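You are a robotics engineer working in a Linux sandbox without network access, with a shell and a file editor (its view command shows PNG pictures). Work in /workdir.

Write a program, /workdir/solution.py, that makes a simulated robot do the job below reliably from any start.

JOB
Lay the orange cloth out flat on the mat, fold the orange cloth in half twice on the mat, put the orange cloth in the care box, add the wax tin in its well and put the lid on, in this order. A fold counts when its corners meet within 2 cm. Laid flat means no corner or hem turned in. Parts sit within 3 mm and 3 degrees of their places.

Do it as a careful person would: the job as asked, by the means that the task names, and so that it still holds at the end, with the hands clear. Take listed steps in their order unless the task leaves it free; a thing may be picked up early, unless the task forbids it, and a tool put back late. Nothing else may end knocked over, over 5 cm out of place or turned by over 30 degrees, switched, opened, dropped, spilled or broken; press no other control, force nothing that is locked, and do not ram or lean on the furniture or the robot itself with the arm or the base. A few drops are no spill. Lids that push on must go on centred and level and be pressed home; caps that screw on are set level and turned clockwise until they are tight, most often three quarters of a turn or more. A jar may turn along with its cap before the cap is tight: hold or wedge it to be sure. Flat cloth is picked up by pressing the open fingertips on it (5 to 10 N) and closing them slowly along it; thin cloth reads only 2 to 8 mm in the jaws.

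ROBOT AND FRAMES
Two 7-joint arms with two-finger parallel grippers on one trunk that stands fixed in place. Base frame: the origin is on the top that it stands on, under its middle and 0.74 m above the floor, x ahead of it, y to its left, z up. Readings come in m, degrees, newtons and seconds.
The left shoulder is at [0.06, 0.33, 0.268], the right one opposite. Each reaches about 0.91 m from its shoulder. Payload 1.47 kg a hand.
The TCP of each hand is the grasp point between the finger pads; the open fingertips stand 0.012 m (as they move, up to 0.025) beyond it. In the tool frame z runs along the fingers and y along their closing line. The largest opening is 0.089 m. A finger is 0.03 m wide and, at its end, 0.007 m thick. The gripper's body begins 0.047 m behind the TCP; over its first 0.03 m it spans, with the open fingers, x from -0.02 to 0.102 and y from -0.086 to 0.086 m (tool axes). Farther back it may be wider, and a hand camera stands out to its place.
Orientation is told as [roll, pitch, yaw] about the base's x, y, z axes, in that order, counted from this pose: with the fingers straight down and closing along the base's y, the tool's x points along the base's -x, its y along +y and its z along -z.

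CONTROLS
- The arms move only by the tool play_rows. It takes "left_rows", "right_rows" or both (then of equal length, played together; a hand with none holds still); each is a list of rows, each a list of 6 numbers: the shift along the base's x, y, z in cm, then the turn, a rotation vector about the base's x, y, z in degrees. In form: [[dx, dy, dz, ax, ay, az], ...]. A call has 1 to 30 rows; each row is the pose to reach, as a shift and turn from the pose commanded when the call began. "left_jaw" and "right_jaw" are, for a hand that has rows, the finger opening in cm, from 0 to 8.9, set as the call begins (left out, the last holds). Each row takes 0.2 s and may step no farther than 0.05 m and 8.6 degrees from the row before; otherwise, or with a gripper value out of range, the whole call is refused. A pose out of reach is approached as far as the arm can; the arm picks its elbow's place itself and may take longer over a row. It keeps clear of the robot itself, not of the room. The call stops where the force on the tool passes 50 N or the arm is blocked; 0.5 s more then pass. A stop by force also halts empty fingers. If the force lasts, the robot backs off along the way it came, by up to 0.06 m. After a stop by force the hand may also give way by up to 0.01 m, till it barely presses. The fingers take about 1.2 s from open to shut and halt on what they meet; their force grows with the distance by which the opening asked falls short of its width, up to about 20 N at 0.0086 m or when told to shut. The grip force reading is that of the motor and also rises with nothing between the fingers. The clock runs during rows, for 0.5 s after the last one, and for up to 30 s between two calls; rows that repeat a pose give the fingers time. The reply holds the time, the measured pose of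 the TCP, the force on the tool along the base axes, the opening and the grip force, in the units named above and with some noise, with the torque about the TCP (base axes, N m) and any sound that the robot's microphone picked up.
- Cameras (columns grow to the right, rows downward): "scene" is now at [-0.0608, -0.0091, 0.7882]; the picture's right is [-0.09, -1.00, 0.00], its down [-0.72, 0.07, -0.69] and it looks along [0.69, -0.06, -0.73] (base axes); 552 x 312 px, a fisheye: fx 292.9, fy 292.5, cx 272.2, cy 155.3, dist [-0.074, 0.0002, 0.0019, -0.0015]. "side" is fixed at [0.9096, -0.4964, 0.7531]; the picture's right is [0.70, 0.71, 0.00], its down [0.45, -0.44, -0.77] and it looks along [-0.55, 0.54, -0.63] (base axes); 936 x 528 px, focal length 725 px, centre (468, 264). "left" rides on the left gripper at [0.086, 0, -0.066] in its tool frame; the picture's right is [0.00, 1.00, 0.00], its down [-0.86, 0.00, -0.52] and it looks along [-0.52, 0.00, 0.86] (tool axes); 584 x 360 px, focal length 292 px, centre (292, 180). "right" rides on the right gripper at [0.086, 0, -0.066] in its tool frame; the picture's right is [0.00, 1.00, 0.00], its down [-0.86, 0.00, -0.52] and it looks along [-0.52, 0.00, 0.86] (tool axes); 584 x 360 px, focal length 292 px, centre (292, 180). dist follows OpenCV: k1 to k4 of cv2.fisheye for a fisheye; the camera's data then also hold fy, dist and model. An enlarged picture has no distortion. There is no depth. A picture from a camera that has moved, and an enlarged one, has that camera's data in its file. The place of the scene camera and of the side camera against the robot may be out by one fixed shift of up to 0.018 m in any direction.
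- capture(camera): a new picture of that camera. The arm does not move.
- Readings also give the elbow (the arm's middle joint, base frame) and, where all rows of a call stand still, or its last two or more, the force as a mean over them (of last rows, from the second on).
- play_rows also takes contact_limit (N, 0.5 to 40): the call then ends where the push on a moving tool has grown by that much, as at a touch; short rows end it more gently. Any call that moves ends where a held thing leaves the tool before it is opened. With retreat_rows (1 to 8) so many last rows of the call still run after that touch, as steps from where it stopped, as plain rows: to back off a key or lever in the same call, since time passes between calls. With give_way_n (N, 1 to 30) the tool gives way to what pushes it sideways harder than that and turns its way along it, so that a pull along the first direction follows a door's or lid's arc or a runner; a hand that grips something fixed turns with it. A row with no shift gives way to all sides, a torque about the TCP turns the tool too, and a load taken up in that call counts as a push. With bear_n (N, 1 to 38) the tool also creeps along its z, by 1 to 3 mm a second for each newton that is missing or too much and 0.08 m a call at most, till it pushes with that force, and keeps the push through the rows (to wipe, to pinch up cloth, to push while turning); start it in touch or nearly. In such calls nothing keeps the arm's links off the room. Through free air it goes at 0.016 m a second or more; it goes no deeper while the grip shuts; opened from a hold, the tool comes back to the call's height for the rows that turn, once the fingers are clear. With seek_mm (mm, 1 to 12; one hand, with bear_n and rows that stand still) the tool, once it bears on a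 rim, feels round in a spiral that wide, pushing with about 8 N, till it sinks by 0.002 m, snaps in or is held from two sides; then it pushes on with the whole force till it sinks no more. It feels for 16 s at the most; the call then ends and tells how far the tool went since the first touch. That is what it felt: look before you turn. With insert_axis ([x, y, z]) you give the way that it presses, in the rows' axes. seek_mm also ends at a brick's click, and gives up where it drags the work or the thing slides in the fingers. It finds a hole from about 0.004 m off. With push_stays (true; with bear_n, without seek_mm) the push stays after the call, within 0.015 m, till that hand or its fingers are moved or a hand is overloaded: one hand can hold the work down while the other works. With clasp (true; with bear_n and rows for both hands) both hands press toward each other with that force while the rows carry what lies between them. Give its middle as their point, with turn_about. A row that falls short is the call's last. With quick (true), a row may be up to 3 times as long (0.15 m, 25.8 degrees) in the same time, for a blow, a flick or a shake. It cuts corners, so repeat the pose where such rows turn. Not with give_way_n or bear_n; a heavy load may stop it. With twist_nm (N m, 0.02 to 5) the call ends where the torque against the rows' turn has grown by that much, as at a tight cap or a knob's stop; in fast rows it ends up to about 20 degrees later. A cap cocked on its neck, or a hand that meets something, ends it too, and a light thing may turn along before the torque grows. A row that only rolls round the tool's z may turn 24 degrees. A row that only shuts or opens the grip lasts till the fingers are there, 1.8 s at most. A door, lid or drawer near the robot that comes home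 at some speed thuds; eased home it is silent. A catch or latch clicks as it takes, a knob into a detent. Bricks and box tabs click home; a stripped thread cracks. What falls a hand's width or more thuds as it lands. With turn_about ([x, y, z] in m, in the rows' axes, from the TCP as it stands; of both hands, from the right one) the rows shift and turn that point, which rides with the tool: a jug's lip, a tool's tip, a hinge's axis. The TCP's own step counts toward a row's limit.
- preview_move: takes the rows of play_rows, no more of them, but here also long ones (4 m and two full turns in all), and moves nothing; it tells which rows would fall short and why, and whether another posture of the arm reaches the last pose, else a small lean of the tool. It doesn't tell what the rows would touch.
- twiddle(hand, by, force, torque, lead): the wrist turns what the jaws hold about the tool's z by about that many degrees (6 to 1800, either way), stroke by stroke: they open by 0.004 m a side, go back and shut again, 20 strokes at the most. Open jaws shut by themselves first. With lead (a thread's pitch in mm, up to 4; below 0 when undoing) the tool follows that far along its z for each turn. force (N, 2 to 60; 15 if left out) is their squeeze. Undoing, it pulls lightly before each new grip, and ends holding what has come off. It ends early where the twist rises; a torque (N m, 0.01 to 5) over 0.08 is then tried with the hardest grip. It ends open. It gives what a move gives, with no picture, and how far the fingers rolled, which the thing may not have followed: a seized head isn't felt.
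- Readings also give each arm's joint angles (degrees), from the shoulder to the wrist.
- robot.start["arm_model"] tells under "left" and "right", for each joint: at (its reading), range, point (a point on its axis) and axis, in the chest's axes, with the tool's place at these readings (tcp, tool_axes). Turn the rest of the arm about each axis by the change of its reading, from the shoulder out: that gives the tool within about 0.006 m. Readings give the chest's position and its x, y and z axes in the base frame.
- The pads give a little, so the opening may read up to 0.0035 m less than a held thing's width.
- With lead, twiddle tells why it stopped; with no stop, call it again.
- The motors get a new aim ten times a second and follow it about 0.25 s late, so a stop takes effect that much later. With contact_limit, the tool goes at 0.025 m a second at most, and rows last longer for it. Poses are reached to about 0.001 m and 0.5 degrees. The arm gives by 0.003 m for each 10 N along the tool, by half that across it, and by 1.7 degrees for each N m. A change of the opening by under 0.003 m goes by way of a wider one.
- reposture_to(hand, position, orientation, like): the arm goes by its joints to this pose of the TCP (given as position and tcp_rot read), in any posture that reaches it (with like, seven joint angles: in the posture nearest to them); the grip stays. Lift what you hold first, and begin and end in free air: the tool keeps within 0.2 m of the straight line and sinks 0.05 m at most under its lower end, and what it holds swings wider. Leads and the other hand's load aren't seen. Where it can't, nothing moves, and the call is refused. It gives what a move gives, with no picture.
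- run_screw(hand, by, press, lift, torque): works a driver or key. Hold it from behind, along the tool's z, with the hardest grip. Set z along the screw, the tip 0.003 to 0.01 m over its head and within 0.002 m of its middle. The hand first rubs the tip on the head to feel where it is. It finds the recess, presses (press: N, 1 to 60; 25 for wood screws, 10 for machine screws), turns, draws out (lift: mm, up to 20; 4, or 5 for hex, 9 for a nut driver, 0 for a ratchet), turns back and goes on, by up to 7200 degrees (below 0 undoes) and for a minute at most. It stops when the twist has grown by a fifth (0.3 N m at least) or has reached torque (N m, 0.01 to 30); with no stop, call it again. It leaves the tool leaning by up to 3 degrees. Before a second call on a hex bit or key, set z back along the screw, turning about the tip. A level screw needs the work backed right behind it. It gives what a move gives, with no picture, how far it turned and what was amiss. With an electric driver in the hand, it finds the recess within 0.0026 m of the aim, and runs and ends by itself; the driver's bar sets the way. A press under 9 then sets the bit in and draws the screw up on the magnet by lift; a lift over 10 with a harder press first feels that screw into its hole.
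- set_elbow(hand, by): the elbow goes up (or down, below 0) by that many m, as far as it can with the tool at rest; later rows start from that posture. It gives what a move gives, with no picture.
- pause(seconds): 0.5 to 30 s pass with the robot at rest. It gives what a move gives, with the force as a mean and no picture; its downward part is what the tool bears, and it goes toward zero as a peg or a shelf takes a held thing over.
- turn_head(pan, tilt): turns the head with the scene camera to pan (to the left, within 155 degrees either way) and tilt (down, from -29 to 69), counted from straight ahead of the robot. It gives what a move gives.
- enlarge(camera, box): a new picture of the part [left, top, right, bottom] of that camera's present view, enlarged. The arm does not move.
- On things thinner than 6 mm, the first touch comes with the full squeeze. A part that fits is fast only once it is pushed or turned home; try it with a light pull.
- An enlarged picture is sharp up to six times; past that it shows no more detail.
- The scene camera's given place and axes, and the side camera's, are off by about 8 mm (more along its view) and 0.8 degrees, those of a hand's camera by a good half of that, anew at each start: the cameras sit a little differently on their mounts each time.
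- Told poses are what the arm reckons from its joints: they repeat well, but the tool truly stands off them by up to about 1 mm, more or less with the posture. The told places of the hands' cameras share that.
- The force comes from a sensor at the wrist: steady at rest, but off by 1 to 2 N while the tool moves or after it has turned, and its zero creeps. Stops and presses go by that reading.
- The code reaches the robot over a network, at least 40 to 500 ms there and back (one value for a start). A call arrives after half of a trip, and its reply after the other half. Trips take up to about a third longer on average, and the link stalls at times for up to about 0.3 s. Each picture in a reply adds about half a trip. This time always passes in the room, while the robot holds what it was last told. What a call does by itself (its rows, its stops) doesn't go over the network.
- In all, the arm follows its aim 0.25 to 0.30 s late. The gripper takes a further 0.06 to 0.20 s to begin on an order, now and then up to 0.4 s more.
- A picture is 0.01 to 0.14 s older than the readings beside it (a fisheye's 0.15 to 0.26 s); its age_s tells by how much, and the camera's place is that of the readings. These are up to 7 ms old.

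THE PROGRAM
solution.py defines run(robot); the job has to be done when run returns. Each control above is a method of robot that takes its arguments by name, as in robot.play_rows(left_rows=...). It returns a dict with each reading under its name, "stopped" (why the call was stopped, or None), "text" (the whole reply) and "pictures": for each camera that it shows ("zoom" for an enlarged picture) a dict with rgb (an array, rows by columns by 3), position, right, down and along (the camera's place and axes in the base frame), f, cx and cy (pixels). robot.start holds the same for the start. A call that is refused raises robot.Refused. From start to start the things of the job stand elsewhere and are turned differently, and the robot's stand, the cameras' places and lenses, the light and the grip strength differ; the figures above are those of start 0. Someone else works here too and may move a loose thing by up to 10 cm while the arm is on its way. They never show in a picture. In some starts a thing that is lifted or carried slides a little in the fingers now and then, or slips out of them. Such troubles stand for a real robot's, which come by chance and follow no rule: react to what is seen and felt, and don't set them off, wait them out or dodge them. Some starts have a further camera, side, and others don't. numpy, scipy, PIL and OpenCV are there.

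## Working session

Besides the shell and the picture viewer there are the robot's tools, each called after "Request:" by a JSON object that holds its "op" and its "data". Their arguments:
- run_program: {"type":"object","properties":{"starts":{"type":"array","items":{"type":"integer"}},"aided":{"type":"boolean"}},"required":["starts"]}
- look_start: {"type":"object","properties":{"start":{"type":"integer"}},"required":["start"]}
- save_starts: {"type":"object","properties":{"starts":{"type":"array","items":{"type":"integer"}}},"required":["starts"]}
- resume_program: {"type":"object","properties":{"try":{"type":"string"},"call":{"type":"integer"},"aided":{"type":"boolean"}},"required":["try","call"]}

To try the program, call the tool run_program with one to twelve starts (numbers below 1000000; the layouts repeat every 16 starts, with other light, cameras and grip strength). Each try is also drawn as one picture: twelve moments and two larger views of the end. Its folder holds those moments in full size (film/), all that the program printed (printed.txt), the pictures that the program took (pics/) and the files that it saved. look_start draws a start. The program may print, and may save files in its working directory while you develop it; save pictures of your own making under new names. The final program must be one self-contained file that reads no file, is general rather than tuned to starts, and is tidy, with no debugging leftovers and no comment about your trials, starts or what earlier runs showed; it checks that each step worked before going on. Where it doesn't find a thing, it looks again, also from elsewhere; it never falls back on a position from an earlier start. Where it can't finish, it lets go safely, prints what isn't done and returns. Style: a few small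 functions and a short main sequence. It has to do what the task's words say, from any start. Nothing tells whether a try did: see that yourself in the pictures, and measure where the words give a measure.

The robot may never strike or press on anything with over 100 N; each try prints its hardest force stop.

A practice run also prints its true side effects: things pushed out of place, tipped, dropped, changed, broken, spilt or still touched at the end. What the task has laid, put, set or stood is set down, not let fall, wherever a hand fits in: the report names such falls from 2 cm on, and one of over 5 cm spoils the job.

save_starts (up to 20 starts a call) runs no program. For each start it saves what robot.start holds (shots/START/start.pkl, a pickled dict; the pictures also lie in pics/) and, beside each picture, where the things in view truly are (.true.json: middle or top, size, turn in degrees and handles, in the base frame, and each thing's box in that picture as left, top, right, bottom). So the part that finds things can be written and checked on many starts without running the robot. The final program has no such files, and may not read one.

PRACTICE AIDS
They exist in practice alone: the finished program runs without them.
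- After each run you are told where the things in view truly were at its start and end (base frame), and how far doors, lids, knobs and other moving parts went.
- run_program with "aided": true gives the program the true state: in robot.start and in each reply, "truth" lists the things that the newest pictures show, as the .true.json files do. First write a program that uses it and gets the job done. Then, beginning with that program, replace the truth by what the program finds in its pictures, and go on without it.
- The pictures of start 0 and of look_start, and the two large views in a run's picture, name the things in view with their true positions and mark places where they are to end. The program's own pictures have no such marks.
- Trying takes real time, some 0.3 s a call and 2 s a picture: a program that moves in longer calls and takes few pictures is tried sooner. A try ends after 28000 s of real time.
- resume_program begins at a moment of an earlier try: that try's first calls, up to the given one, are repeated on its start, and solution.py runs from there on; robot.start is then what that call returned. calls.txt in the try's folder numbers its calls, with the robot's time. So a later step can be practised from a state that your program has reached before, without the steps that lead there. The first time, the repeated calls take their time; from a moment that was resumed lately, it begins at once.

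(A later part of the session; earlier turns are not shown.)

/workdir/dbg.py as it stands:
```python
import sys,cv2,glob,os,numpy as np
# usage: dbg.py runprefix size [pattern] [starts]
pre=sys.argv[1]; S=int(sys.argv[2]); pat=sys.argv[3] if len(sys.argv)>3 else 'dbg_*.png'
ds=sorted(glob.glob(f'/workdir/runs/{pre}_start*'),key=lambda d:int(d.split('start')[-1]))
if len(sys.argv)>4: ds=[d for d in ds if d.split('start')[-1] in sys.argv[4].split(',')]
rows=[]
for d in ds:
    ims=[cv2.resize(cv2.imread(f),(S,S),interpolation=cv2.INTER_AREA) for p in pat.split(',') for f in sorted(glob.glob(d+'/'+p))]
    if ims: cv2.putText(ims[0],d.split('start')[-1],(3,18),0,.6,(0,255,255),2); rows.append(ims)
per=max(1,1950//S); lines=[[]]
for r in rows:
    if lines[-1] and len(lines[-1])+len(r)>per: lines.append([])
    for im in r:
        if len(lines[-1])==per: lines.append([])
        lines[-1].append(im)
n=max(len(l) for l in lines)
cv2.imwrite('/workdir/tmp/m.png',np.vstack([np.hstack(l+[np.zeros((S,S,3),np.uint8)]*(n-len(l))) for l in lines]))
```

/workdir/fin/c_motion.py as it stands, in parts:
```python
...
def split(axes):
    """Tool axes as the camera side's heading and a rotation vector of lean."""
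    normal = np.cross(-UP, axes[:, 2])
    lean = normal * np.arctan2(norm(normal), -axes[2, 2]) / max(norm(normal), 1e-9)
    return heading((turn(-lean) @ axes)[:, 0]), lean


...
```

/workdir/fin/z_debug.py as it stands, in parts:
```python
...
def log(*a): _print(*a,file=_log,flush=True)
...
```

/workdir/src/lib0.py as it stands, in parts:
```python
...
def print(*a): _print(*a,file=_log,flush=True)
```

```bash
cd /workdir; for d in runs/057_*; do echo == $d; grep -E "^#|TROUBLE|FAILED|DONE" $d/log.txt | sed -E 's/^#[0-9]+ call [0-9]+ t [0-9]+ //; s/ share /:/' | cut -c1-110| tr '\n' '|'; echo; done; python3 corners.py 057 | grep -E "==|FOLD|PACKED|scooped \["
```

```text
== runs/057_start11
trail:0.128|diagonal 1.0:0.263|side 2.0:0.337|hem 0.2:0.759|hem 0.8:0.602|draw:0.645|draw:1.005|side -0.0:0.901|hem 0.5:0.856|side 0.6:0.600|hem 0.3:0.788|hem 0.6:0.655|draw:0.729|FLAT:1.015|FOLDED:0.515|FOLDED:0.264|PACKED:0.240|DONE stow_cloth 586.3|TROUBLE put_tin 658.0 the right hand did not get to its place |TROUBLE put_tin 690.7 the left hand did not get to its place |TROUBLE put_tin 774.3 the right hand did not get to its place |TROUBLE put_tin 811.2 the left hand did not get to its place |TROUBLE put_tin 895.9 the right hand did not get to its place |DONE put_tin 987.5|TROUBLE put_lid 1001.9 the left hand did not get to its place |TROUBLE put_lid 1020.1 the left hand did not get to its place |TROUBLE put_lid 1038.4 the left hand did not get to its place |TROUBLE put_lid 1055.8 the left hand did not get to its place |TROUBLE put_lid 1073.3 the left hand did not get to its place |TROUBLE put_lid 1090.7 the left hand did not get to its place |FAILED put_lid ose, KNOB_WIDTH)|    try: persist(rig, *step); log('DONE', step[1].__name__, rig.state['clock']) #D|
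== runs/057_start14
trail:0.183|diagonal 1.0:0.267|side 1.4:0.393|hem 0.6:0.688|draw:0.635|FLAT:1.017|FOLDED:0.512|FOLDED:0.258|PACKED:0.238|DONE stow_cloth 345.5|DONE put_tin 415.6|DONE put_lid 449.4|
== runs/057_start15
trail:0.249|diagonal 1.3:0.306|side 1.1:0.423|hem 2.3:0.609|draw:0.628|draw:0.999|side -0.0:0.910|hem 0.2:0.881|draw:0.697|side 0.1:0.961|hem 0.3:0.819|draw:0.767|side 0.1:0.992|hem 0.6:0.880|draw:0.735|FLAT:0.993|FOLDED:0.519|FOLDED:0.324|TROUBLE stow_cloth 635.5 a fold did not come out neatly|side 2.1:0.324|trail:0.296|TROUBLE stow_cloth 721.0 the cloth did not come to lie flat|TROUBLE stow_cloth 728.5 the cloth did not come to lie flat|TROUBLE stow_cloth 731.1 the cloth did not come to lie flat|TROUBLE stow_cloth 733.0 the cloth did not come to lie flat|TROUBLE stow_cloth 734.8 the cloth did not come to lie flat|TROUBLE stow_cloth 736.7 the cloth did not come to lie flat|TROUBLE stow_cloth 738.5 the cloth did not come to lie flat|TROUBLE stow_cloth 740.4 the cloth did not come to lie flat|TROUBLE stow_cloth 742.2 the cloth did not come to lie flat|FAILED stow_cloth Traceback (most recent call last):|    try: persist(rig, *step); log('DONE', step[1].__name__, rig.state['clock']) #D|DONE put_tin 819.1|TROUBLE put_lid 840.7 the lid was not caught|TROUBLE put_lid 911.2 the lid did not go on|TROUBLE put_lid 963.0 the lid did not go on|DONE put_lid 1005.5|
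== runs/057_start16
trail:0.191|diagonal 1.4:0.340|side 2.2:0.359|trail:0.308|diagonal 0.7:0.294|side 2.5:0.399|side 1.8:0.452|side 1.5:0.415|side 2.4:0.418|trail:0.563|diagonal 0.6:0.288|side 1.9:0.441|hem 1.2:0.739|draw:0.692|FLAT:1.013|FOLDED:0.499|FOLDED:0.237|PACKED:0.253|DONE stow_cloth 649.0|TROUBLE put_tin 753.0 the wax tin does not sit in its well|TROUBLE put_tin 785.6 the wax tin does not sit in its well|TROUBLE put_tin 818.2 the wax tin does not sit in its well|TROUBLE put_tin 852.1 the wax tin does not sit in its well|TROUBLE put_tin 885.9 the wax tin does not sit in its well|TROUBLE put_tin 920.0 the wax tin does not sit in its well|TROUBLE put_tin 951.6 the wax tin does not sit in its well|TROUBLE put_tin 985.3 the wax tin does not sit in its well|FAILED put_tin Traceback (most recent call last):|    try: persist(rig, *step); log('DONE', step[1].__name__, rig.state['clock']) #D|DONE put_lid 1043.9|
== runs/057_start17
trail:0.231|diagonal 1.2:0.233|side 2.2:0.363|hem 1.8:0.607|hem 0.6:0.609|draw:0.696|side 0.3:0.986|hem 0.3:0.882|draw:0.684|FLAT:1.014|FOLDED:0.519|FOLDED:0.258|PACKED:0.247|DONE stow_cloth 490.6|DONE put_tin 575.7|TROUBLE put_lid 626.9 the lid did not stay in the hand|TROUBLE put_lid 673.1 the lid did not stay in the hand|TROUBLE put_lid 702.7 the lid did not stay in the hand|TROUBLE put_lid 731.4 the lid did not stay in the hand|DONE put_lid 775.3|
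== runs/057_start18
trail:0.234|diagonal 0.6:0.454|side 2.2:0.412|hem 0.6:0.772|draw:0.684|FLAT:1.008|FOLDED:0.512|FOLDED:0.255|PACKED:0.226|DONE stow_cloth 368.2|DONE put_tin 409.1|DONE put_lid 448.9|
== runs/057_start20
trail:0.257|diagonal 1.3:0.279|side 3.0:0.367|trail:0.327|diagonal 0.8:0.349|side 2.1:0.340|side 2.4:0.362|trail:0.339|diagonal 0.5:0.314|side 1.1:0.386|hem 2.0:0.616|side 1.9:0.508|hem 1.1:0.644|side 1.5:0.528|hem 1.3:0.688|side 1.5:0.555|hem 1.2:0.725|side 1.7:0.447|TROUBLE stow_cloth 728.8 the cloth did not come to lie flat|TROUBLE stow_cloth 735.6 the cloth did not come to lie flat|TROUBLE stow_cloth 738.9 the cloth did not come to lie flat|TROUBLE stow_cloth 741.9 the cloth did not come to lie flat|TROUBLE stow_cloth 745.1 the cloth did not come to lie flat|TROUBLE stow_cloth 748.2 the cloth did not come to lie flat|TROUBLE stow_cloth 751.1 the cloth did not come to lie flat|TROUBLE stow_cloth 754.9 the cloth did not come to lie flat|TROUBLE stow_cloth 758.0 the cloth did not come to lie flat|TROUBLE stow_cloth 761.0 the cloth did not come to lie flat|FAILED stow_cloth Traceback (most recent call last):|    try: persist(rig, *step); log('DONE', step[1].__name__, rig.state['clock']) #D|DONE put_tin 841.4|DONE put_lid 876.3|
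== runs/057_start24
trail:0.178|diagonal 1.1:0.392|side 1.6:0.439|hem 0.2:0.820|draw:0.704|FLAT:1.016|FOLDED:0.516|FOLDED:0.254|PACKED:0.232|TROUBLE stow_cloth 332.1 the cloth does not lie neatly in the box|TROUBLE stow_cloth 340.9 the cloth is out of reach|TROUBLE stow_cloth 349.2 the cloth is out of reach|TROUBLE stow_cloth 357.6 the cloth is out of reach|TROUBLE stow_cloth 366.2 the cloth is out of reach|TROUBLE stow_cloth 374.8 the cloth is out of reach|TROUBLE stow_cloth 383.0 the cloth is out of reach|TROUBLE stow_cloth 392.6 the cloth is out of reach|TROUBLE stow_cloth 402.2 the cloth is out of reach|TROUBLE stow_cloth 410.8 the cloth is out of reach|FAILED stow_cloth Traceback (most recent call last):|    try: persist(rig, *step); log('DONE', step[1].__name__, rig.state['clock']) #D|DONE put_tin 452.2|DONE put_lid 484.1|
== runs/057_start25
trail:0.308|diagonal 1.0:0.380|side 1.0:0.426|hem 2.3:0.667|hem 0.7:0.704|side 1.2:0.596|hem 0.3:0.878|draw:0.711|side 0.6:0.946|hem 0.9:0.857|draw:0.704|draw:0.985|side -0.1:0.973|hem 0.7:0.894|draw:0.740|side 0.1:0.980|hem 0.3:0.877|side 0.9:0.577|TROUBLE stow_cloth 737.0 the cloth did not come to lie flat|TROUBLE stow_cloth 744.6 the cloth did not come to lie flat|TROUBLE stow_cloth 748.1 the cloth did not come to lie flat|TROUBLE stow_cloth 751.5 the cloth did not come to lie flat|TROUBLE stow_cloth 754.8 the cloth did not come to lie flat|TROUBLE stow_cloth 758.2 the cloth did not come to lie flat|TROUBLE stow_cloth 761.5 the cloth did not come to lie flat|TROUBLE stow_cloth 764.9 the cloth did not come to lie flat|TROUBLE stow_cloth 768.2 the cloth did not come to lie flat|TROUBLE stow_cloth 771.6 the cloth did not come to lie flat|FAILED stow_cloth Traceback (most recent call last):|    try: persist(rig, *step); log('DONE',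 step[1].__name__, rig.state['clock']) #D|TROUBLE put_tin 801.2 the wax tin was not caught|DONE put_tin 894.0|DONE put_lid 954.2|
== runs/057_start28
trail:0.285|diagonal 0.6:0.337|side 2.7:0.448|hem 0.9:0.683|trail:0.648|diagonal 0.2:0.478|diagonal 0.5:0.449|side 1.0:0.420|hem 1.4:0.698|hem 0.6:0.669|hem 0.5:0.650|draw:0.689|side 0.1:0.996|hem 0.2:0.818|hem 0.9:0.669|draw:0.714|FLAT:1.002|FOLDED:0.518|FOLDED:0.258|PACKED:0.247|DONE stow_cloth 814.2|TROUBLE put_tin 861.2 the wax tin has been moved|TROUBLE put_tin 877.1 the wax tin has been moved|TROUBLE put_tin 893.1 the wax tin has been moved|TROUBLE put_tin 909.0 the wax tin has been moved|TROUBLE put_tin 926.2 the wax tin has been moved|TROUBLE put_tin 943.4 the wax tin has been moved|TROUBLE put_tin 959.3 the wax tin has been moved|TROUBLE put_tin 977.9 the wax tin has been moved|FAILED put_tin ig, *things)|    try: persist(rig, *step); log('DONE', step[1].__name__, rig.state['clock']) #D|DONE put_lid 1025.5|
== runs/057_start29
trail:0.181|trail:0.285|diagonal 0.5:0.317|side 1.5:0.390|side 2.3:0.382|side 1.3:0.346|hem 0.7:0.640|side 0.6:0.561|hem 0.5:0.784|draw:0.672|draw:1.007|side 0.1:0.957|hem 0.3:0.890|draw:0.682|draw:1.002|FLAT:0.988|FOLDED:0.514|FOLDED:0.325|TROUBLE stow_cloth 670.8 a fold did not come out neatly|side 1.6:0.324|trail:0.317|TROUBLE stow_cloth 755.2 the cloth did not come to lie flat|TROUBLE stow_cloth 761.0 the cloth did not come to lie flat|TROUBLE stow_cloth 762.9 the cloth did not come to lie flat|TROUBLE stow_cloth 764.9 the cloth did not come to lie flat|TROUBLE stow_cloth 766.8 the cloth did not come to lie flat|TROUBLE stow_cloth 768.7 the cloth did not come to lie flat|TROUBLE stow_cloth 770.6 the cloth did not come to lie flat|TROUBLE stow_cloth 772.5 the cloth did not come to lie flat|TROUBLE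 stow_cloth 774.5 the cloth did not come to lie flat|FAILED stow_cloth Traceback (most recent call last):|    try: persist(rig, *step); log('DONE', step[1].__name__, rig.state['clock']) #D|DONE put_tin 850.1|DONE put_lid 900.2|
== runs/057_start7
trail:0.209|diagonal 1.8:0.252|hem 0.3:0.612|draw:0.714|FLAT:1.026|FOLDED:0.521|FOLDED:0.269|PACKED:0.182|TROUBLE stow_cloth 342.2 the cloth does not lie neatly in the box|out:0.192|trail:0.289|diagonal 0.6:0.470|side 3.0:0.453|hem 1.5:0.973|draw:0.659|FLAT:1.026|FOLDED:0.519|FOLDED:0.255|PACKED:0.201|TROUBLE stow_cloth 745.9 the cloth does not lie neatly in the box|out:0.202|trail:0.297|diagonal 0.6:0.377|side 1.5:0.432|hem -0.1:0.787|draw:0.688|TROUBLE stow_cloth 995.5 the cloth did not come to lie flat|TROUBLE stow_cloth 1001.8 the cloth did not come to lie flat|TROUBLE stow_cloth 1004.0 the cloth did not come to lie flat|TROUBLE stow_cloth 1006.2 the cloth did not come to lie flat|TROUBLE stow_cloth 1008.4 the cloth did not come to lie flat|TROUBLE stow_cloth 1010.6 the cloth did not come to lie flat|TROUBLE stow_cloth 1012.8 the cloth did not come to lie flat|TROUBLE stow_cloth 1015.0 the cloth did not come to lie flat|FAILED stow_cloth Traceback (most recent call last):|    try: persist(rig, *step); log('DONE', step[1].__name__, rig.state['clock']) #D|TROUBLE put_tin 1098.7 the wax tin did not get to its well|TROUBLE put_tin 1180.8 the wax tin did not get to its well|TROUBLE put_tin 1263.2 the wax tin did not get to its well|TROUBLE put_tin 1346.0 the wax tin did not get to its well|TROUBLE put_tin 1427.6 the wax tin did not get to its well|TROUBLE put_tin 1510.5 the wax tin did not get to its well|TROUBLE put_tin 1594.2 the wax tin did not get to its well|TROUBLE put_tin 1675.8 the wax tin did not get to its well|FAILED put_tin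 Traceback (most recent call last):|    try: persist(rig, *step); log('DONE', step[1].__name__, rig.state['clock']) #D|TROUBLE put_lid 1709.7 the lid did not stay in the hand|DONE put_lid 1755.1|
== runs/057_start7
  FOLD1     ( 295  213   5) ( 295  210   8) ( 296  -84   9) ( 295  -82   4) max 5 0.53 0.01
    scooped [ 0.3667 -0.027   0.0136] F[0.3, -0.3, 0.9] o=0.0055 t 272.4 # 108
  FOLD2     ( 294  213   4) ( 296  214   5) ( 291  216   6) ( 297  214  10) max 7 0.27 0.019
    scooped [0.3861 0.1426 0.015 ] F[-2.0, -1.0, 5.2] o=0.0080 t 325.8 # 137
  PACKED    (  34   65  42) (  31   52  59) (  -6   62  22) (  -7   64  14) max 61 0.21 0.059
  FOLD1     ( 296  209   4) ( 299  212   4) ( 296  -81   4) ( 298  -88   8) max 8 0.53 0.01
    scooped [ 0.3691 -0.0276  0.0145] F[-0.6, 1.5, 4.3] o=0.0048 t 677.2 # 283
  FOLD2     ( 296  212   5) ( 298  212   4) ( 324  194  27) ( 294  212   9) max 40 0.28 0.03
    scooped [0.3871 0.1387 0.0155] F[-0.8, -0.3, 3.7] o=0.0048 t 729.0 # 312
  PACKED    (  40  136  29) (  32  143  17) (  26   67  42) (  33   67  46) max 82 0.24 0.075
== runs/057_start11
  FOLD1     ( 301  287   4) ( 302  286  11) ( 302   -8   7) ( 302   -7   5) max 7 0.53 0.011
    scooped [0.3762 0.0464 0.0155] F[0.7, -2.4, 2.6] o=0.0061 t 529.9 # 237
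  FOLD2     ( 301  287   4) ( 300  286   7) ( 297  291   9) ( 297  279  11) max 12 0.28 0.019
    scooped [0.3936 0.2139 0.0141] F[0.9, -0.2, 1.3] o=0.0050 t 574.3 # 268
  PACKED    ( -75   55   6) ( -76   29   6) (  62   82   6) (  89   61   7) max 34 0.25 0.068
== runs/057_start14
  FOLD1     ( 295  213   4) ( 296  207   7) ( 296  -89   5) ( 297  -83   4) max 7 0.53 0.024
    scooped [ 0.3691 -0.03    0.0149] F[0.2, -0.2, 0.5] o=0.0137 t 287.3 # 131
  FOLD2     ( 295  213   4) ( 296  212   7) ( 288  198   8) ( 306  197  10) max 20 0.28 0.023
    scooped [0.3891 0.1355 0.0138] F[0.3, -0.1, 0.2] o=0.0080 t 331.7 # 160
  PACKED    (  63   86   6) (  68   83   9) (  66   81  11) (  53   78  12) max 16 0.27 0.023
== runs/057_start15
  FOLD1     ( 308  292   4) ( 300  284  11) ( 304   -9   8) ( 302   -5   5) max 13 0.53 0.017
    scooped [0.3739 0.0464 0.0142] F[0.2, 0.8, 1.0] o=0.0024 t 611.4 # 256
  FOLD2     ( 308  292   4) ( 302  287  10) ( 315  294   9) ( 282  133   5) max 10 0.33 0.04
== runs/057_start16
  FOLD1     ( 299  209   4) ( 297  198   5) ( 298  -91  19) ( 316  -78  19) max 22 0.52 0.022
    scooped [ 0.3699 -0.0316  0.0133] F[1.3, -1.7, 1.6] o=0.0043 t 589.7 # 255
  FOLD2     ( 299  209   4) ( 296  203   5) ( 307  218   7) ( 327  201  10) max 31 0.26 0.031
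    scooped [0.3904 0.1409 0.0165] F[0.5, -0.3, 5.6] o=0.0072 t 635.2 # 284
  PACKED    (  73   81   6) (  74   78   8) (  92   66  20) (  67   61  12) max 28 0.27 0.032
== runs/057_start17
  FOLD1     ( 297  213   7) ( 295  208   8) ( 301  -86   6) ( 296  -83   4) max 6 0.54 0.011
    scooped [ 0.3699 -0.0286  0.0141] F[0.0, -0.3, -0.1] o=0.0036 t 423.9 # 180
  FOLD2     ( 296  213   4) ( 296  212   6) ( 299  210   8) ( 290  199  11) max 17 0.28 0.023
    scooped [0.3921 0.1395 0.014 ] F[2.6, 0.4, 2.6] o=0.0081 t 475.7 # 209
  PACKED    (  65   79   6) (  69   75   6) (  73   69  10) (  56   73  13) max 18 0.27 0.025
== runs/057_start18
  FOLD1     ( 295  211   4) ( 297  206   6) ( 296  -86  11) ( 295  -84   4) max 7 0.53 0.011
    scooped [ 0.3686 -0.0266  0.0134] F[-0.1, -0.7, 0.8] o=0.0056 t 302.3 # 127
  FOLD2     ( 295  211   4) ( 297  211   6) ( 293  208   7) ( 290  203  12) max 12 0.28 0.021
    scooped [0.3878 0.1366 0.0134] F[-0.5, 0.1, 2.8] o=0.0052 t 352.1 # 156
  PACKED    ( -61   48   7) ( -55   53   6) (  87   62   6) (  78   67  10) max 11 0.24 0.052
== runs/057_start20
== runs/057_start24
  FOLD1     ( 297  210   4) ( 298  207   6) ( 299  -86   5) ( 295  -84   4) max 5 0.53 0.008
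    scooped [ 0.3695 -0.0261  0.0134] F[0.1, -0.2, -0.2] o=0.0058 t 274.2 # 125
  FOLD2     ( 297  210   4) ( 297  211   6) ( 294  203   7) ( 293  202   9) max 10 0.28 0.021
    scooped [0.3875 0.1366 0.0133] F[0.5, 0.0, 0.3] o=0.0047 t 318.7 # 154
  PACKED    ( -84   34   6) ( -60   32   6) (  71   88   9) (  16   97   7) max 56 0.24 0.076
== runs/057_start25
== runs/057_start28
  FOLD1     ( 301  238   4) ( 302  231  14) ( 303  -60   9) ( 302  -56   7) max 12 0.53 0.014
    scooped [ 0.3758 -0.0049  0.0135] F[0.1, -1.0, 0.0] o=0.0041 t 747.5 # 288
  FOLD2     ( 302  238   4) ( 300  234  10) ( 304  234  11) ( 304  228  12) max 13 0.27 0.019
    scooped [0.3954 0.1625 0.0157] F[-0.1, 0.1, 8.2] o=0.0084 t 799.4 # 318
  PACKED    (  62   74   6) (  71   70  11) (  72   68  12) (  57   71  13) max 15 0.27 0.021
== runs/057_start29
  FOLD1     ( 304  278   4) ( 303  285  13) ( 301  -10   4) ( 323  -18   8) max 24 0.5 0.025
    scooped [0.3719 0.0426 0.0141] F[-0.1, 0.0, 0.5] o=0.0140 t 646.1 # 266
  FOLD2     ( 304  278   4) ( 306  291  14) ( 300  272  11) ( 297  113   4) max 17 0.33 0.04
```

```bash
cd /workdir && python3 dbg.py 057 160 'dbg_*.png' 11,15,25,29,20,28; for s in 11 15 25 29 28 17; do echo == $s; grep -A2 -E "^#.*share (0.9[0-9]|1\.)" runs/057_start$s/log.txt | grep -v "^--" | paste - - - | cut -c1-290 | sed 's/   own  //; s/\t/ /g; s/call [0-9]* t [0-9]*//'; done
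```

```text
== 11
#6  draw share 1.005 [[0.218, 0.304, 0.011], [0.162, 0.015, 0.004], [0.456, -0.035, 0.001], [0.507, 0.253, 0.0]] 1.0 0.013    quad [0.2988 0.3028 0.2921 0.2914] [0.0036 0.0049 0.0055 0.0015]
#7  side -0.0 share 0.901 [[0.151, 0.288, 0.005], [0.161, 0.011, 0.004], [0.438, -0.006, 0.004], [0.443, 0.283, 0.004]] 0.91 0.023    quad [0.2888 0.2704 0.2855 0.2727] [0.0013 0.0007 0.0024 0.0024]
#13  FLAT share 1.015 [[0.189, 0.303, 0.008], [0.174, 0.01, 0.004], [0.469, -0.003, 0.004], [0.486, 0.289, 0.004]] 1.0 0.01    quad [0.296  0.2997 0.2968 0.2964] [0.0026 0.0042 0.0035 0.0017]
== 15
#5  draw share 0.999 [[0.234, 0.301, 0.005], [0.514, 0.239, -0.009], [0.457, -0.043, 0.001], [0.168, 0.017, 0.01]] 1.0 0.01    quad [0.2955 0.3032 0.2934 0.2917] [0.0035 0.0069 0.0168 0.0032]
#6  side -0.0 share 0.910 [[0.159, 0.295, 0.004], [0.449, 0.269, 0.004], [0.438, -0.008, 0.004], [0.167, 0.014, 0.009]] 0.91 0.024    quad [0.2939 0.2567 0.2831 0.2953] [0.0012 0.0014 0.003  0.0097]
#9  side 0.1 share 0.961 [[0.485, 0.254, 0.018], [0.195, 0.301, 0.012], [0.16, 0.012, 0.005], [0.445, -0.01, 0.004]] 0.96 0.022    quad [0.2921 0.2989 0.2726 0.2945] [0.013  0.0016 0.0034 0.0019]
#12  side 0.1 share 0.992 [[0.176, 0.306, 0.004], [0.467, 0.283, 0.006], [0.452, 0.004, 0.004], [0.165, 0.011, 0.006]] 0.99 0.016    quad [0.299  0.3002 0.2881 0.2914] [0.0118 0.0033 0.0043 0.0074]
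#15  FLAT share 0.993 [[0.472, 0.279, 0.008], [0.178, 0.304, 0.007], [0.163, 0.011, 0.005], [0.45, -0.003, 0.004]] 0.99 0.015    quad [0.2951 0.2959 0.286  0.2997] [0.008  0.0013 0.005  0.0025]
== 25
#8  side 0.6 share 0.946 [[0.184, 0.303, 0.004], [0.478, 0.266, 0.004], [0.454, 0.013, 0.012], [0.166, 0.009, 0.004]] 0.95 0.021    quad [0.2972 0.2989 0.2598 0.2964] [0.0174 0.0006 0.004  0.004 ]
#11  draw share 0.985 [[0.501, 0.262, 0.004], [0.216, 0.304, 0.007], [0.162, 0.014, 0.006], [0.456, -0.019, 0.011]] 0.99 0.014    quad [0.297  0.3007 0.287  0.2866] [0.0048 0.0021 0.0017 0.0007]
#12  side -0.1 share 0.973 [[0.448, 0.295, 0.005], [0.151, 0.298, 0.008], [0.163, 0.013, 0.004], [0.446, 0.008, 0.011]] 0.96 0.02    quad [0.2998 0.3008 0.2775 0.2918] [0.0062 0.0071 0.0043 0.0019]
#15  side 0.1 share 0.980 [[0.17, 0.302, 0.004], [0.459, 0.289, 0.013], [0.445, 0.007, 0.011], [0.163, 0.01, 0.004]] 0.98 0.017    quad [0.2967 0.2973 0.2896 0.291 ] [0.0109 0.0035 0.0029 0.009 ]
== 29
#10  draw share 1.007 [[0.205, 0.306, 0.004], [0.496, 0.27, 0.001], [0.463, -0.013, 0.013], [0.177, 0.01, 0.007]] 1.0 0.013    quad [0.2993 0.2976 0.2908 0.2983] [0.0059 0.0037 0.0069 0.0033]
#11  side 0.1 share 0.957 [[0.155, 0.302, 0.004], [0.449, 0.283, 0.004], [0.444, 0.005, 0.012], [0.165, 0.01, 0.01]] 0.94 0.018    quad [0.3    0.2782 0.2832 0.2981] [0.0009 0.0009 0.0027 0.0079]
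#14  draw share 1.002 [[0.509, 0.27, 0.002], [0.221, 0.301, 0.011], [0.177, 0.011, 0.005], [0.472, -0.021, 0.004]] 1.0 0.011    quad [0.296  0.3024 0.2942 0.2886] [0.0025 0.003  0.0035 0.0009]
#15  FLAT share 0.988 [[0.444, 0.306, 0.009], [0.152, 0.298, 0.012], [0.167, 0.009, 0.01], [0.452, 0.014, 0.004]] 0.97 0.019    quad [0.2973 0.3007 0.2829 0.2937] [0.0059 0.0005 0.0033 0.0006]
== 28
#12  side 0.1 share 0.996 [[0.458, 0.255, 0.01], [0.458, -0.033, 0.004], [0.163, -0.036, 0.004], [0.182, 0.233, 0.004]] 1.0 0.019    quad [0.3006 0.3069 0.2951 0.2771] [0.0117 0.0053 0.0036 0.0064]
#16  FLAT share 1.002 [[0.468, 0.242, 0.007], [0.451, -0.045, 0.004], [0.161, -0.039, 0.007], [0.172, 0.255, 0.009]] 1.0 0.009    quad [0.2966 0.2962 0.292  0.2956] [0.0039 0.0025 0.0022 0.0034]
== 17
#6  side 0.3 share 0.986 [[0.409, 0.266, 0.004], [0.608, 0.058, 0.009], [0.409, -0.145, 0.004], [0.204, 0.056, 0.005]] 0.97 0.016    quad [0.2924 0.2969 0.2884 0.2988] [0.0094 0.0031 0.001  0.0112]
#9  FLAT share 1.014 [[0.611, 0.059, 0.004], [0.407, 0.274, 0.004], [0.198, 0.066, 0.004], [0.402, -0.142, 0.005]] 1.0 0.009    quad [0.2983 0.2978 0.2922 0.3001] [0.0068 0.0023 0.0033 0.0033]
```

View /workdir/tmp/m.png

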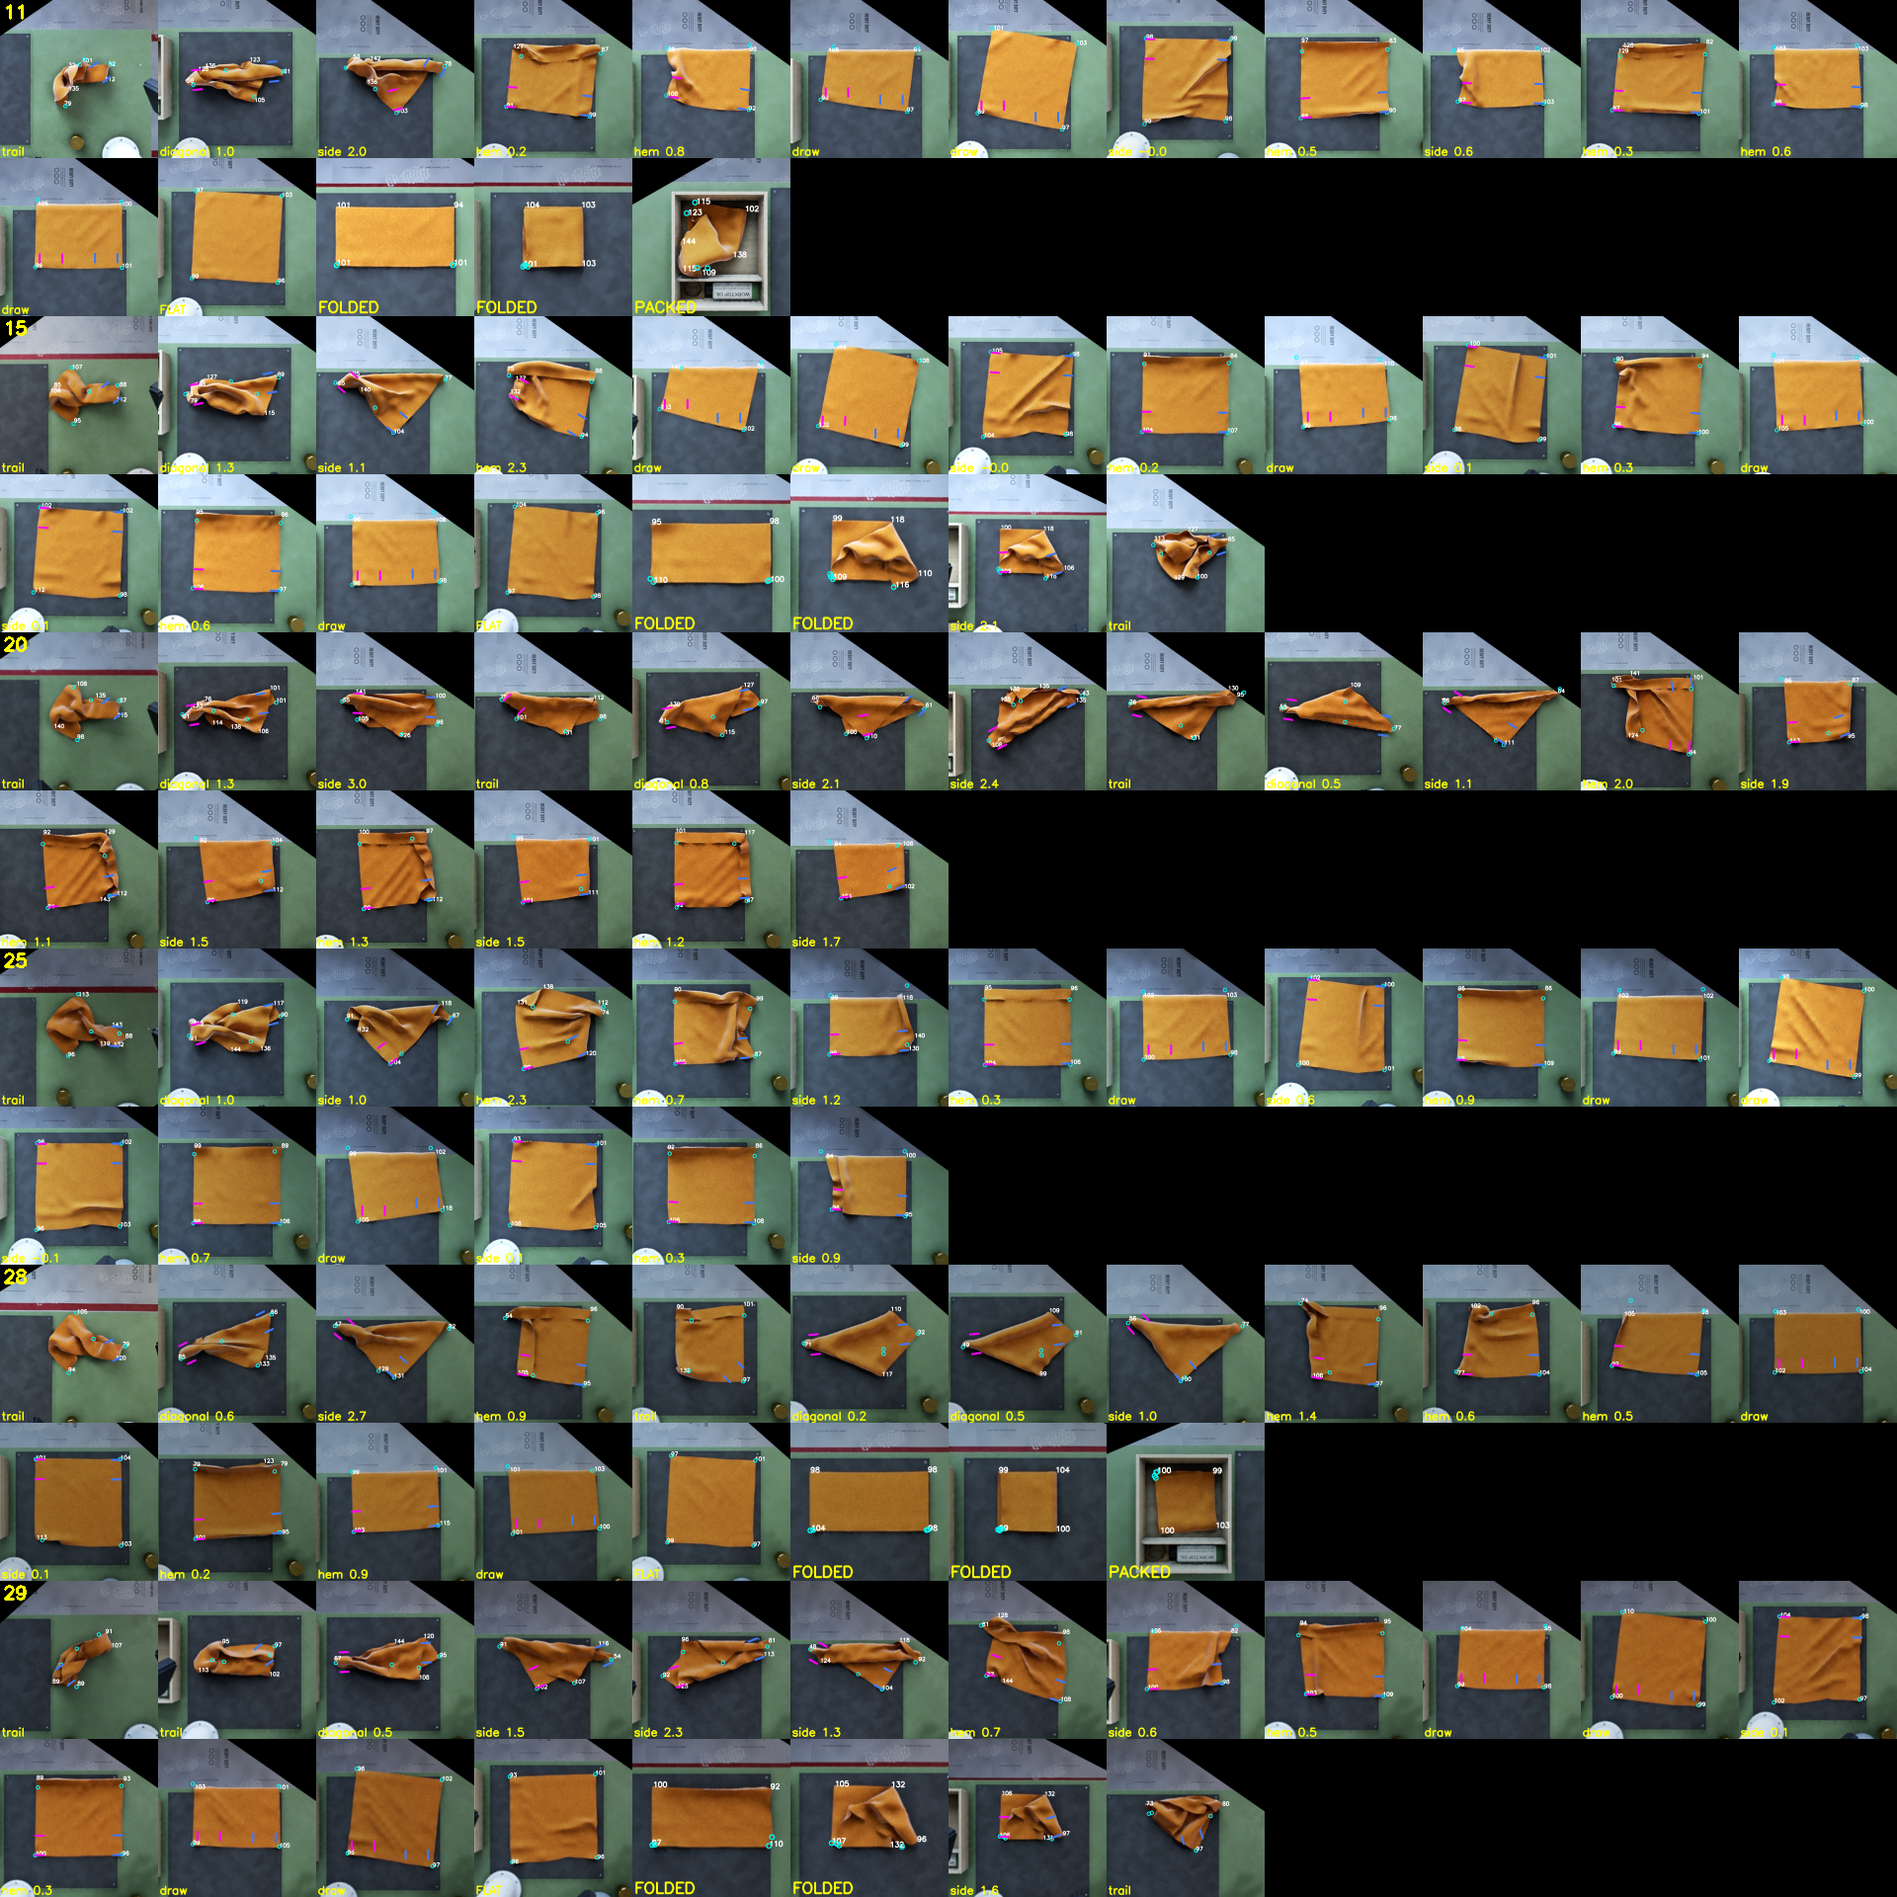

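```bash
cd /workdir && cat tr.py; grep -n -A3 -E "^#(5|6) " runs/057_start11/log.txt | cut -c1-200; python3 - <<'E'
import re
for st,k in ((11,5),(15,4),(29,13),(25,10)):
    L=open(f'/workdir/runs/057_start{st}/log.txt').read()
    n=int(re.search(r'#%d call (\d+)'%k,L).group(1)); print('==',st)
    for l in open(f'/workdir/runs/057_start{st}/trace.txt'):
        c=int(l.split('#')[-1])
        if n<c<=n+8: print(re.sub(r'o0\.\d+ ','',l.strip())[:290])
E
```

```text
import sys
# tr.py run t0 t1 [hand]
r,t0,t1=sys.argv[1],float(sys.argv[2]),float(sys.argv[3]); h=sys.argv[4] if len(sys.argv)>4 else 'lr'
for l in open(f'/workdir/runs/{r}/trace.txt'):
    t,rest=l.split(' ',1)
    if t0<=float(t)<=t1:
        a=rest.strip().split(' | ')
        print(t,' | '.join(x.replace(', ',',') for x,k in zip(a,'lr') if k in h))
39:#5 call 96 t 228 draw share 0.645
40-   own  [[0.334, 0.331, 0.004], [0.293, 0.036, 0.004], [0.511, -0.002, -0.083], [0.515, 0.287, -0.117]] 0.71 0.008
41-   quad [0.2974 0.2098 0.2977 0.1692] [0.0033 0.0028 0.0026 0.0034]
42-   STOP #103 242.1 stopped in row 3 (right hand): the held thing left the tool; the commanded pose is now the measured one
43:#6 call 107 t 249 draw share 1.005
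44-   own  [[0.218, 0.304, 0.011], [0.162, 0.015, 0.004], [0.456, -0.035, 0.001], [0.507, 0.253, 0.0]] 1.0 0.013
45-   quad [0.2988 0.3028 0.2921 0.2914] [0.0036 0.0049 0.0055 0.0015]
46-   STOP #113 262.1 stopped in row 3 (right hand): the held thing left the tool; the commanded pose is now the measured one
== 11
232.2 [0.3722, 0.3068, 0.1184] [0.3, -29.9, 179.7] F[0.1, -0.7, -0.1] q[11.5, 4.0, -8.5, 130.9, 2.2, 75.1, 1.4] | [0.3289, 0.0587, 0.1127] [0.1, 0.0, -180.0] F[-0.6, -0.2, 0.0] q[12.5, 13.3, 44.0, 125.3, -12.9, 45.9, 64.8] #97
233.3 [0.3688, 0.2752, 0.0682] [-0.2, -29.9, -179.9] F[0.0, -0.2, 0.1] q[13.7, 10.0, -6.1, 133.2, 4.9, 66.7, 4.2] | [0.3334, 0.0888, 0.0628] [-0.1, -0.2, 180.0] F[-0.9, -0.4, -0.4] q[19.6, 24.9, 38.5, 120.5, -22.7, 41.9, 72.8] #98
235.4 [0.3669, 0.275, 0.0302] [-0.2, -29.9, -180.0] F[0.1, 0.1, 0.1] q[13.4, 15.2, -5.7, 134.3, 5.8, 60.5, 3.3] | [0.3334, 0.0901, 0.0262] [-0.3, -0.1, 180.0] F[0.2, 0.2, 0.0] q[22.7, 29.6, 34.7, 120.5, -27.1, 37.5, 75.8] #99
236.4 [0.366, 0.2752, 0.0279] [0.3, -29.9, 179.8] F[2.1, 0.4, 3.7] q[13.2, 15.4, -5.7, 134.6, 6.3, 60.0, 2.7] | [0.3332, 0.0902, 0.0231] [-0.1, 0.0, 180.0] F[-0.7, -1.6, 6.6] q[23.1, 30.0, 34.2, 120.3, -27.5, 37.4, 76.2] #100
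237.4 [0.366, 0.2749, 0.0276] [0.3, -29.9, 179.8] F[0.9, 0.4, 7.3] q[13.3, 15.4, -5.6, 134.6, 6.2, 59.9, 2.8] | [0.3332, 0.0905, 0.0229] [0.1, 0.0, 180.0] F[-1.2, -2.8, 8.8] q[23.3, 30.1, 34.2, 120.1, -27.5, 37.6, 76.2] #101
241.0 [0.1914, 0.2553, 0.0303] [0.1, -30.1, 179.9] F[0.0, 0.0, 0.0] q[18.5, -11.4, -0.2, 168.1, 11.4, 52.6, 8.9] | [0.2018, 0.0645, 0.0228] [-0.6, 0.4, 179.6] F[5.0, 1.5, 6.5] q[28.7, 17.7, 39.1, 139.4, -24.3, 28.1, 88.5] #102
242.1 [0.1929, 0.2544, 0.0608] [0.3, -29.6, 180.0] F[0.7, -0.1, 0.8] q[17.7, -19.4, -0.1, 167.4, 10.2, 60.7, 10.4] | [0.1979, 0.0641, 0.0502] [-0.6, 0.4, 180.0] F[-0.2, 1.5, 1.5] q[24.2, 12.6, 45.1, 139.9, -17.3, 31.7, 83.5] #103
243.3 [0.1896, 0.2558, 0.1293] [-0.1, -30.2, -179.8] F[0.0, 0.0, 0.2] q[16.9, -32.3, -0.1, 162.9, 8.5, 78.7, 13.1] | [0.2029, 0.0625, 0.1212] [-0.4, 0.4, 179.3] F[0.2, 0.1, -0.1] q[19.5, -1.6, 50.5, 137.4, 1.5, 43.0, 69.7] #104
== 15
203.1 [0.3936, 0.3185, 0.1182] [0.4, -31.1, 179.3] F[-0.2, 0.4, -0.1] q[1.7, 8.5, -0.2, 125.3, 0.8, 77.2, 0.4] | [0.3202, 0.0768, 0.1129] [0.1, -0.1, 179.5] F[-0.2, -0.8, -1.0] q[0.7, 21.7, 59.6, 122.2, -24.8, 49.3, 75.7] #85
204.9 [0.3932, 0.3183, 0.1182] [0.4, -31.0, 179.2] F[-0.5, 0.3, -0.1] q[1.7, 8.4, -0.2, 125.4, 0.8, 77.2, 0.4] | [0.3211, 0.0766, 0.1133] [0.0, -0.3, 179.6] F[0.1, -0.6, -0.6] q[47.4, 11.6, 10.1, 123.0, -2.4, 45.7, 59.4] #86
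206.1 [0.3856, 0.2877, 0.0682] [-0.2, -31.1, -179.9] F[-0.1, -0.1, 0.2] q[3.9, 13.3, 1.7, 128.8, 2.5, 69.0, 4.1] | [0.3295, 0.1086, 0.0627] [0.1, 0.0, 179.6] F[0.1, -0.5, -1.0] q[49.2, 22.2, 9.6, 117.6, -5.7, 40.7, 62.8] #87
208.4 [0.3857, 0.2886, 0.0305] [-0.2, -31.1, -179.9] F[-0.6, 0.1, -0.3] q[3.9, 18.3, 1.7, 129.5, 2.5, 63.2, 3.9] | [0.329, 0.1087, 0.0258] [0.1, 0.0, 179.7] F[0.0, 0.1, -0.2] q[49.8, 26.7, 8.9, 118.2, -7.0, 35.6, 63.7] #88
209.5 [0.3846, 0.2885, 0.0277] [0.4, -30.7, 179.3] F[1.0, -0.6, 5.6] q[3.7, 18.2, 1.8, 130.2, 2.6, 62.1, 3.1] | [0.3286, 0.1087, 0.0228] [0.2, 0.1, 179.7] F[-1.6, -2.3, 6.7] q[49.9, 27.1, 8.8, 118.1, -7.1, 35.4, 63.9] #89
213.2 [0.1844, 0.2567, 0.0278] [-0.1, -30.8, 179.6] F[-0.2, 0.5, -0.1] q[10.8, -11.2, 8.4, 168.8, 13.6, 52.7, 7.0] | [0.2074, 0.0638, 0.0226] [-1.1, 0.6, 179.4] F[6.7, 1.5, 8.6] q[56.8, 13.7, 12.0, 140.4, -7.1, 25.1, 75.3] #90
214.5 [0.1842, 0.257, 0.1273] [0.0, -30.6, 179.6] F[0.1, 0.1, 0.0] q[10.4, -33.1, 6.7, 163.6, 11.3, 79.5, 9.6] | [0.2022, 0.0595, 0.1162] [-0.2, 0.2, 179.9] F[0.4, 0.4, 0.0] q[55.1, -0.9, 14.9, 138.2, 0.2, 42.4, 70.0] #91
218.3 [0.1842, 0.257, 0.1281] [0.0, -30.9, 179.6] F[0.0, 0.0, 0.0] q[10.4, -32.9, 6.7, 163.4, 11.3, 79.8, 9.6] | [0.2998, -0.4507, 0.3007] [-0.4, -0.1, 159.9] F[0.5, 0.0, 0.2] q[17.9, -50.8, -29.6, 139.1, -22.1, 87.8, 19.1] #92
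== 29
539.5 [0.3441, 0.2643, 0.1177] [0.0, -28.8, 179.9] F[-1.6, -0.1, 0.6] q[31.6, -1.1, -22.0, 136.8, 4.4, 72.7, 7.3] | [0.3283, 0.014, 0.1129] [0.3, 0.0, 179.9] F[-0.1, 0.3, 0.2] q[4.5, 5.3, 47.8, 133.3, -6.0, 43.5, 56.7] #214
540.6 [0.3429, 0.2351, 0.0677] [-0.1, -29.1, 180.0] F[-1.5, 0.2, -0.1] q[33.2, 6.9, -19.3, 137.8, 9.5, 64.5, 7.1] | [0.3287, 0.0436, 0.0631] [0.0, -0.3, 180.0] F[-0.1, 0.0, 0.1] q[11.6, 18.5, 42.7, 129.6, -19.9, 38.4, 68.6] #215
542.8 [0.3438, 0.235, 0.0306] [-0.1, -29.0, 180.0] F[-0.3, 0.1, 0.4] q[32.6, 12.8, -18.3, 138.4, 12.3, 58.6, 4.5] | [0.3273, 0.0441, 0.0257] [-0.4, 0.2, 179.9] F[0.0, 0.1, -0.1] q[15.8, 23.8, 37.5, 130.1, -26.5, 33.1, 73.6] #216
544.0 [0.3428, 0.2348, 0.028] [-0.1, -28.8, 180.0] F[-0.4, 0.4, 6.1] q[32.6, 12.9, -18.2, 138.8, 12.4, 57.8, 4.5] | [0.3273, 0.0447, 0.0231] [0.0, 0.2, 179.9] F[-1.4, -2.4, 7.2] q[16.5, 24.3, 37.0, 129.8, -27.1, 33.2, 74.2] #217
547.7 [0.1961, 0.2547, 0.0295] [-0.1, -28.9, 180.0] F[0.2, -0.3, 0.0] q[33.0, -11.9, -15.9, 168.2, 6.9, 51.1, 12.5] | [0.195, 0.0633, 0.0231] [-0.3, 0.7, 179.7] F[6.0, -0.7, 7.5] q[27.9, 17.6, 40.8, 139.8, -25.6, 28.5, 90.4] #218
548.8 [0.1979, 0.2543, 0.0597] [0.2, -28.4, 179.9] F[0.8, -0.1, 1.2] q[31.1, -20.0, -14.7, 167.6, 4.4, 58.9, 15.2] | [0.1907, 0.0655, 0.0518] [-0.8, 0.7, -180.0] F[-0.2, 1.4, 2.4] q[22.7, 12.4, 47.7, 140.3, -18.3, 31.6, 85.3] #219
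550.2 [0.1935, 0.2552, 0.1284] [0.0, -29.0, -180.0] F[-0.2, -0.1, 0.2] q[29.1, -33.5, -12.5, 163.2, 2.9, 77.1, 19.0] | [0.1954, 0.0607, 0.1213] [0.0, 0.6, 179.6] F[0.1, 0.5, 0.1] q[17.8, -2.7, 53.3, 138.0, 2.4, 43.5, 69.7] #220
554.7 [0.1939, 0.2547, 0.1288] [0.0, -29.2, 180.0] F[-0.1, 0.5, 0.2] q[29.2, -33.1, -12.5, 162.9, 3.0, 77.2, 18.9] | [0.3003, -0.449, 0.2993] [0.3, 0.0, 160.1] F[0.3, 0.0, 0.1] q[-7.7, -43.7, -12.9, 140.6, -9.3, 82.4, 4.1] #221
== 25
464.2 [0.347, 0.2773, 0.1185] [0.1, -28.9, -179.8] F[0.3, 0.2, 0.1] q[46.0, -1.2, -38.5, 136.6, 3.4, 73.0, 6.1] | [0.3197, 0.0269, 0.1141] [0.3, 0.4, -179.9] F[-0.2, 0.1, -0.4] q[-94.1, -5.0, 148.1, 132.4, 3.1, 43.5, 51.7] #176
466.3 [0.3437, 0.2471, 0.0677] [-0.1, -29.3, -179.9] F[-0.1, -0.2, 0.2] q[47.3, 7.8, -35.2, 138.0, 10.9, 65.1, 4.0] | [0.3209, 0.0593, 0.0629] [-0.2, -0.1, -179.9] F[-0.1, -0.2, -0.5] q[-94.1, -17.1, 150.1, 128.2, 14.3, 37.6, 45.7] #177
468.7 [0.3444, 0.247, 0.0305] [0.3, -28.8, 179.8] F[0.2, 0.4, -0.2] q[45.9, 14.0, -33.3, 138.9, 15.6, 59.1, -0.2] | [0.3203, 0.0587, 0.0248] [-0.2, -0.2, -179.9] F[0.2, 0.2, 0.1] q[-97.2, -22.3, 154.0, 128.6, 18.5, 32.5, 42.7] #178
470.0 [0.3427, 0.2472, 0.0277] [0.2, -28.7, 179.9] F[-0.5, 0.5, 7.1] q[45.9, 14.2, -33.1, 139.3, 15.8, 58.4, -0.3] | [0.3207, 0.0591, 0.0228] [0.0, -0.2, 180.0] F[-1.7, -2.0, 7.6] q[-97.2, -22.8, 154.0, 128.3, 18.8, 32.5, 42.6] #179
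473.9 [0.1938, 0.2551, 0.0291] [0.3, -28.7, 179.8] F[0.3, 0.1, -0.3] q[45.6, -13.9, -30.2, 169.0, 2.3, 50.5, 15.9] | [0.1984, 0.0633, 0.023] [-0.4, 0.2, 179.6] F[5.8, -0.3, 7.8] q[-78.4, -15.2, 150.8, 140.1, 16.1, 27.0, 59.2] #180
475.3 [0.1941, 0.255, 0.1287] [0.3, -28.5, 179.9] F[0.2, 0.2, -0.1] q[39.7, -36.1, -23.6, 163.4, -2.5, 76.9, 24.6] | [0.1944, 0.0613, 0.1192] [-0.2, 0.0, 179.9] F[-0.1, -0.3, -0.1] q[-70.7, 1.7, 141.7, 138.1, -1.4, 43.1, 72.1] #181
479.2 [0.1941, 0.255, 0.1285] [0.3, -28.8, 179.8] F[0.2, 0.3, -0.3] q[39.8, -35.7, -23.7, 163.3, -2.4, 76.9, 24.4] | [0.2991, -0.4503, 0.2998] [0.0, 0.1, 159.9] F[0.3, 0.5, -0.1] q[-130.2, 70.5, 139.2, 136.5, -39.5, 104.4, 42.2] #182
481.0 [0.1941, 0.2551, 0.1285] [0.3, -28.8, 179.8] F[0.1, 0.1, -0.2] q[39.8, -35.7, -23.7, 163.3, -2.4, 76.9, 24.4] | [0.2991, -0.4496, 0.2998] [0.1, -0.2, 159.9] F[0.0, -0.3, 0.4] q[-172.5, 47.0, 156.9, 139.9, -16.8, 85.3, 12.8] #183
```

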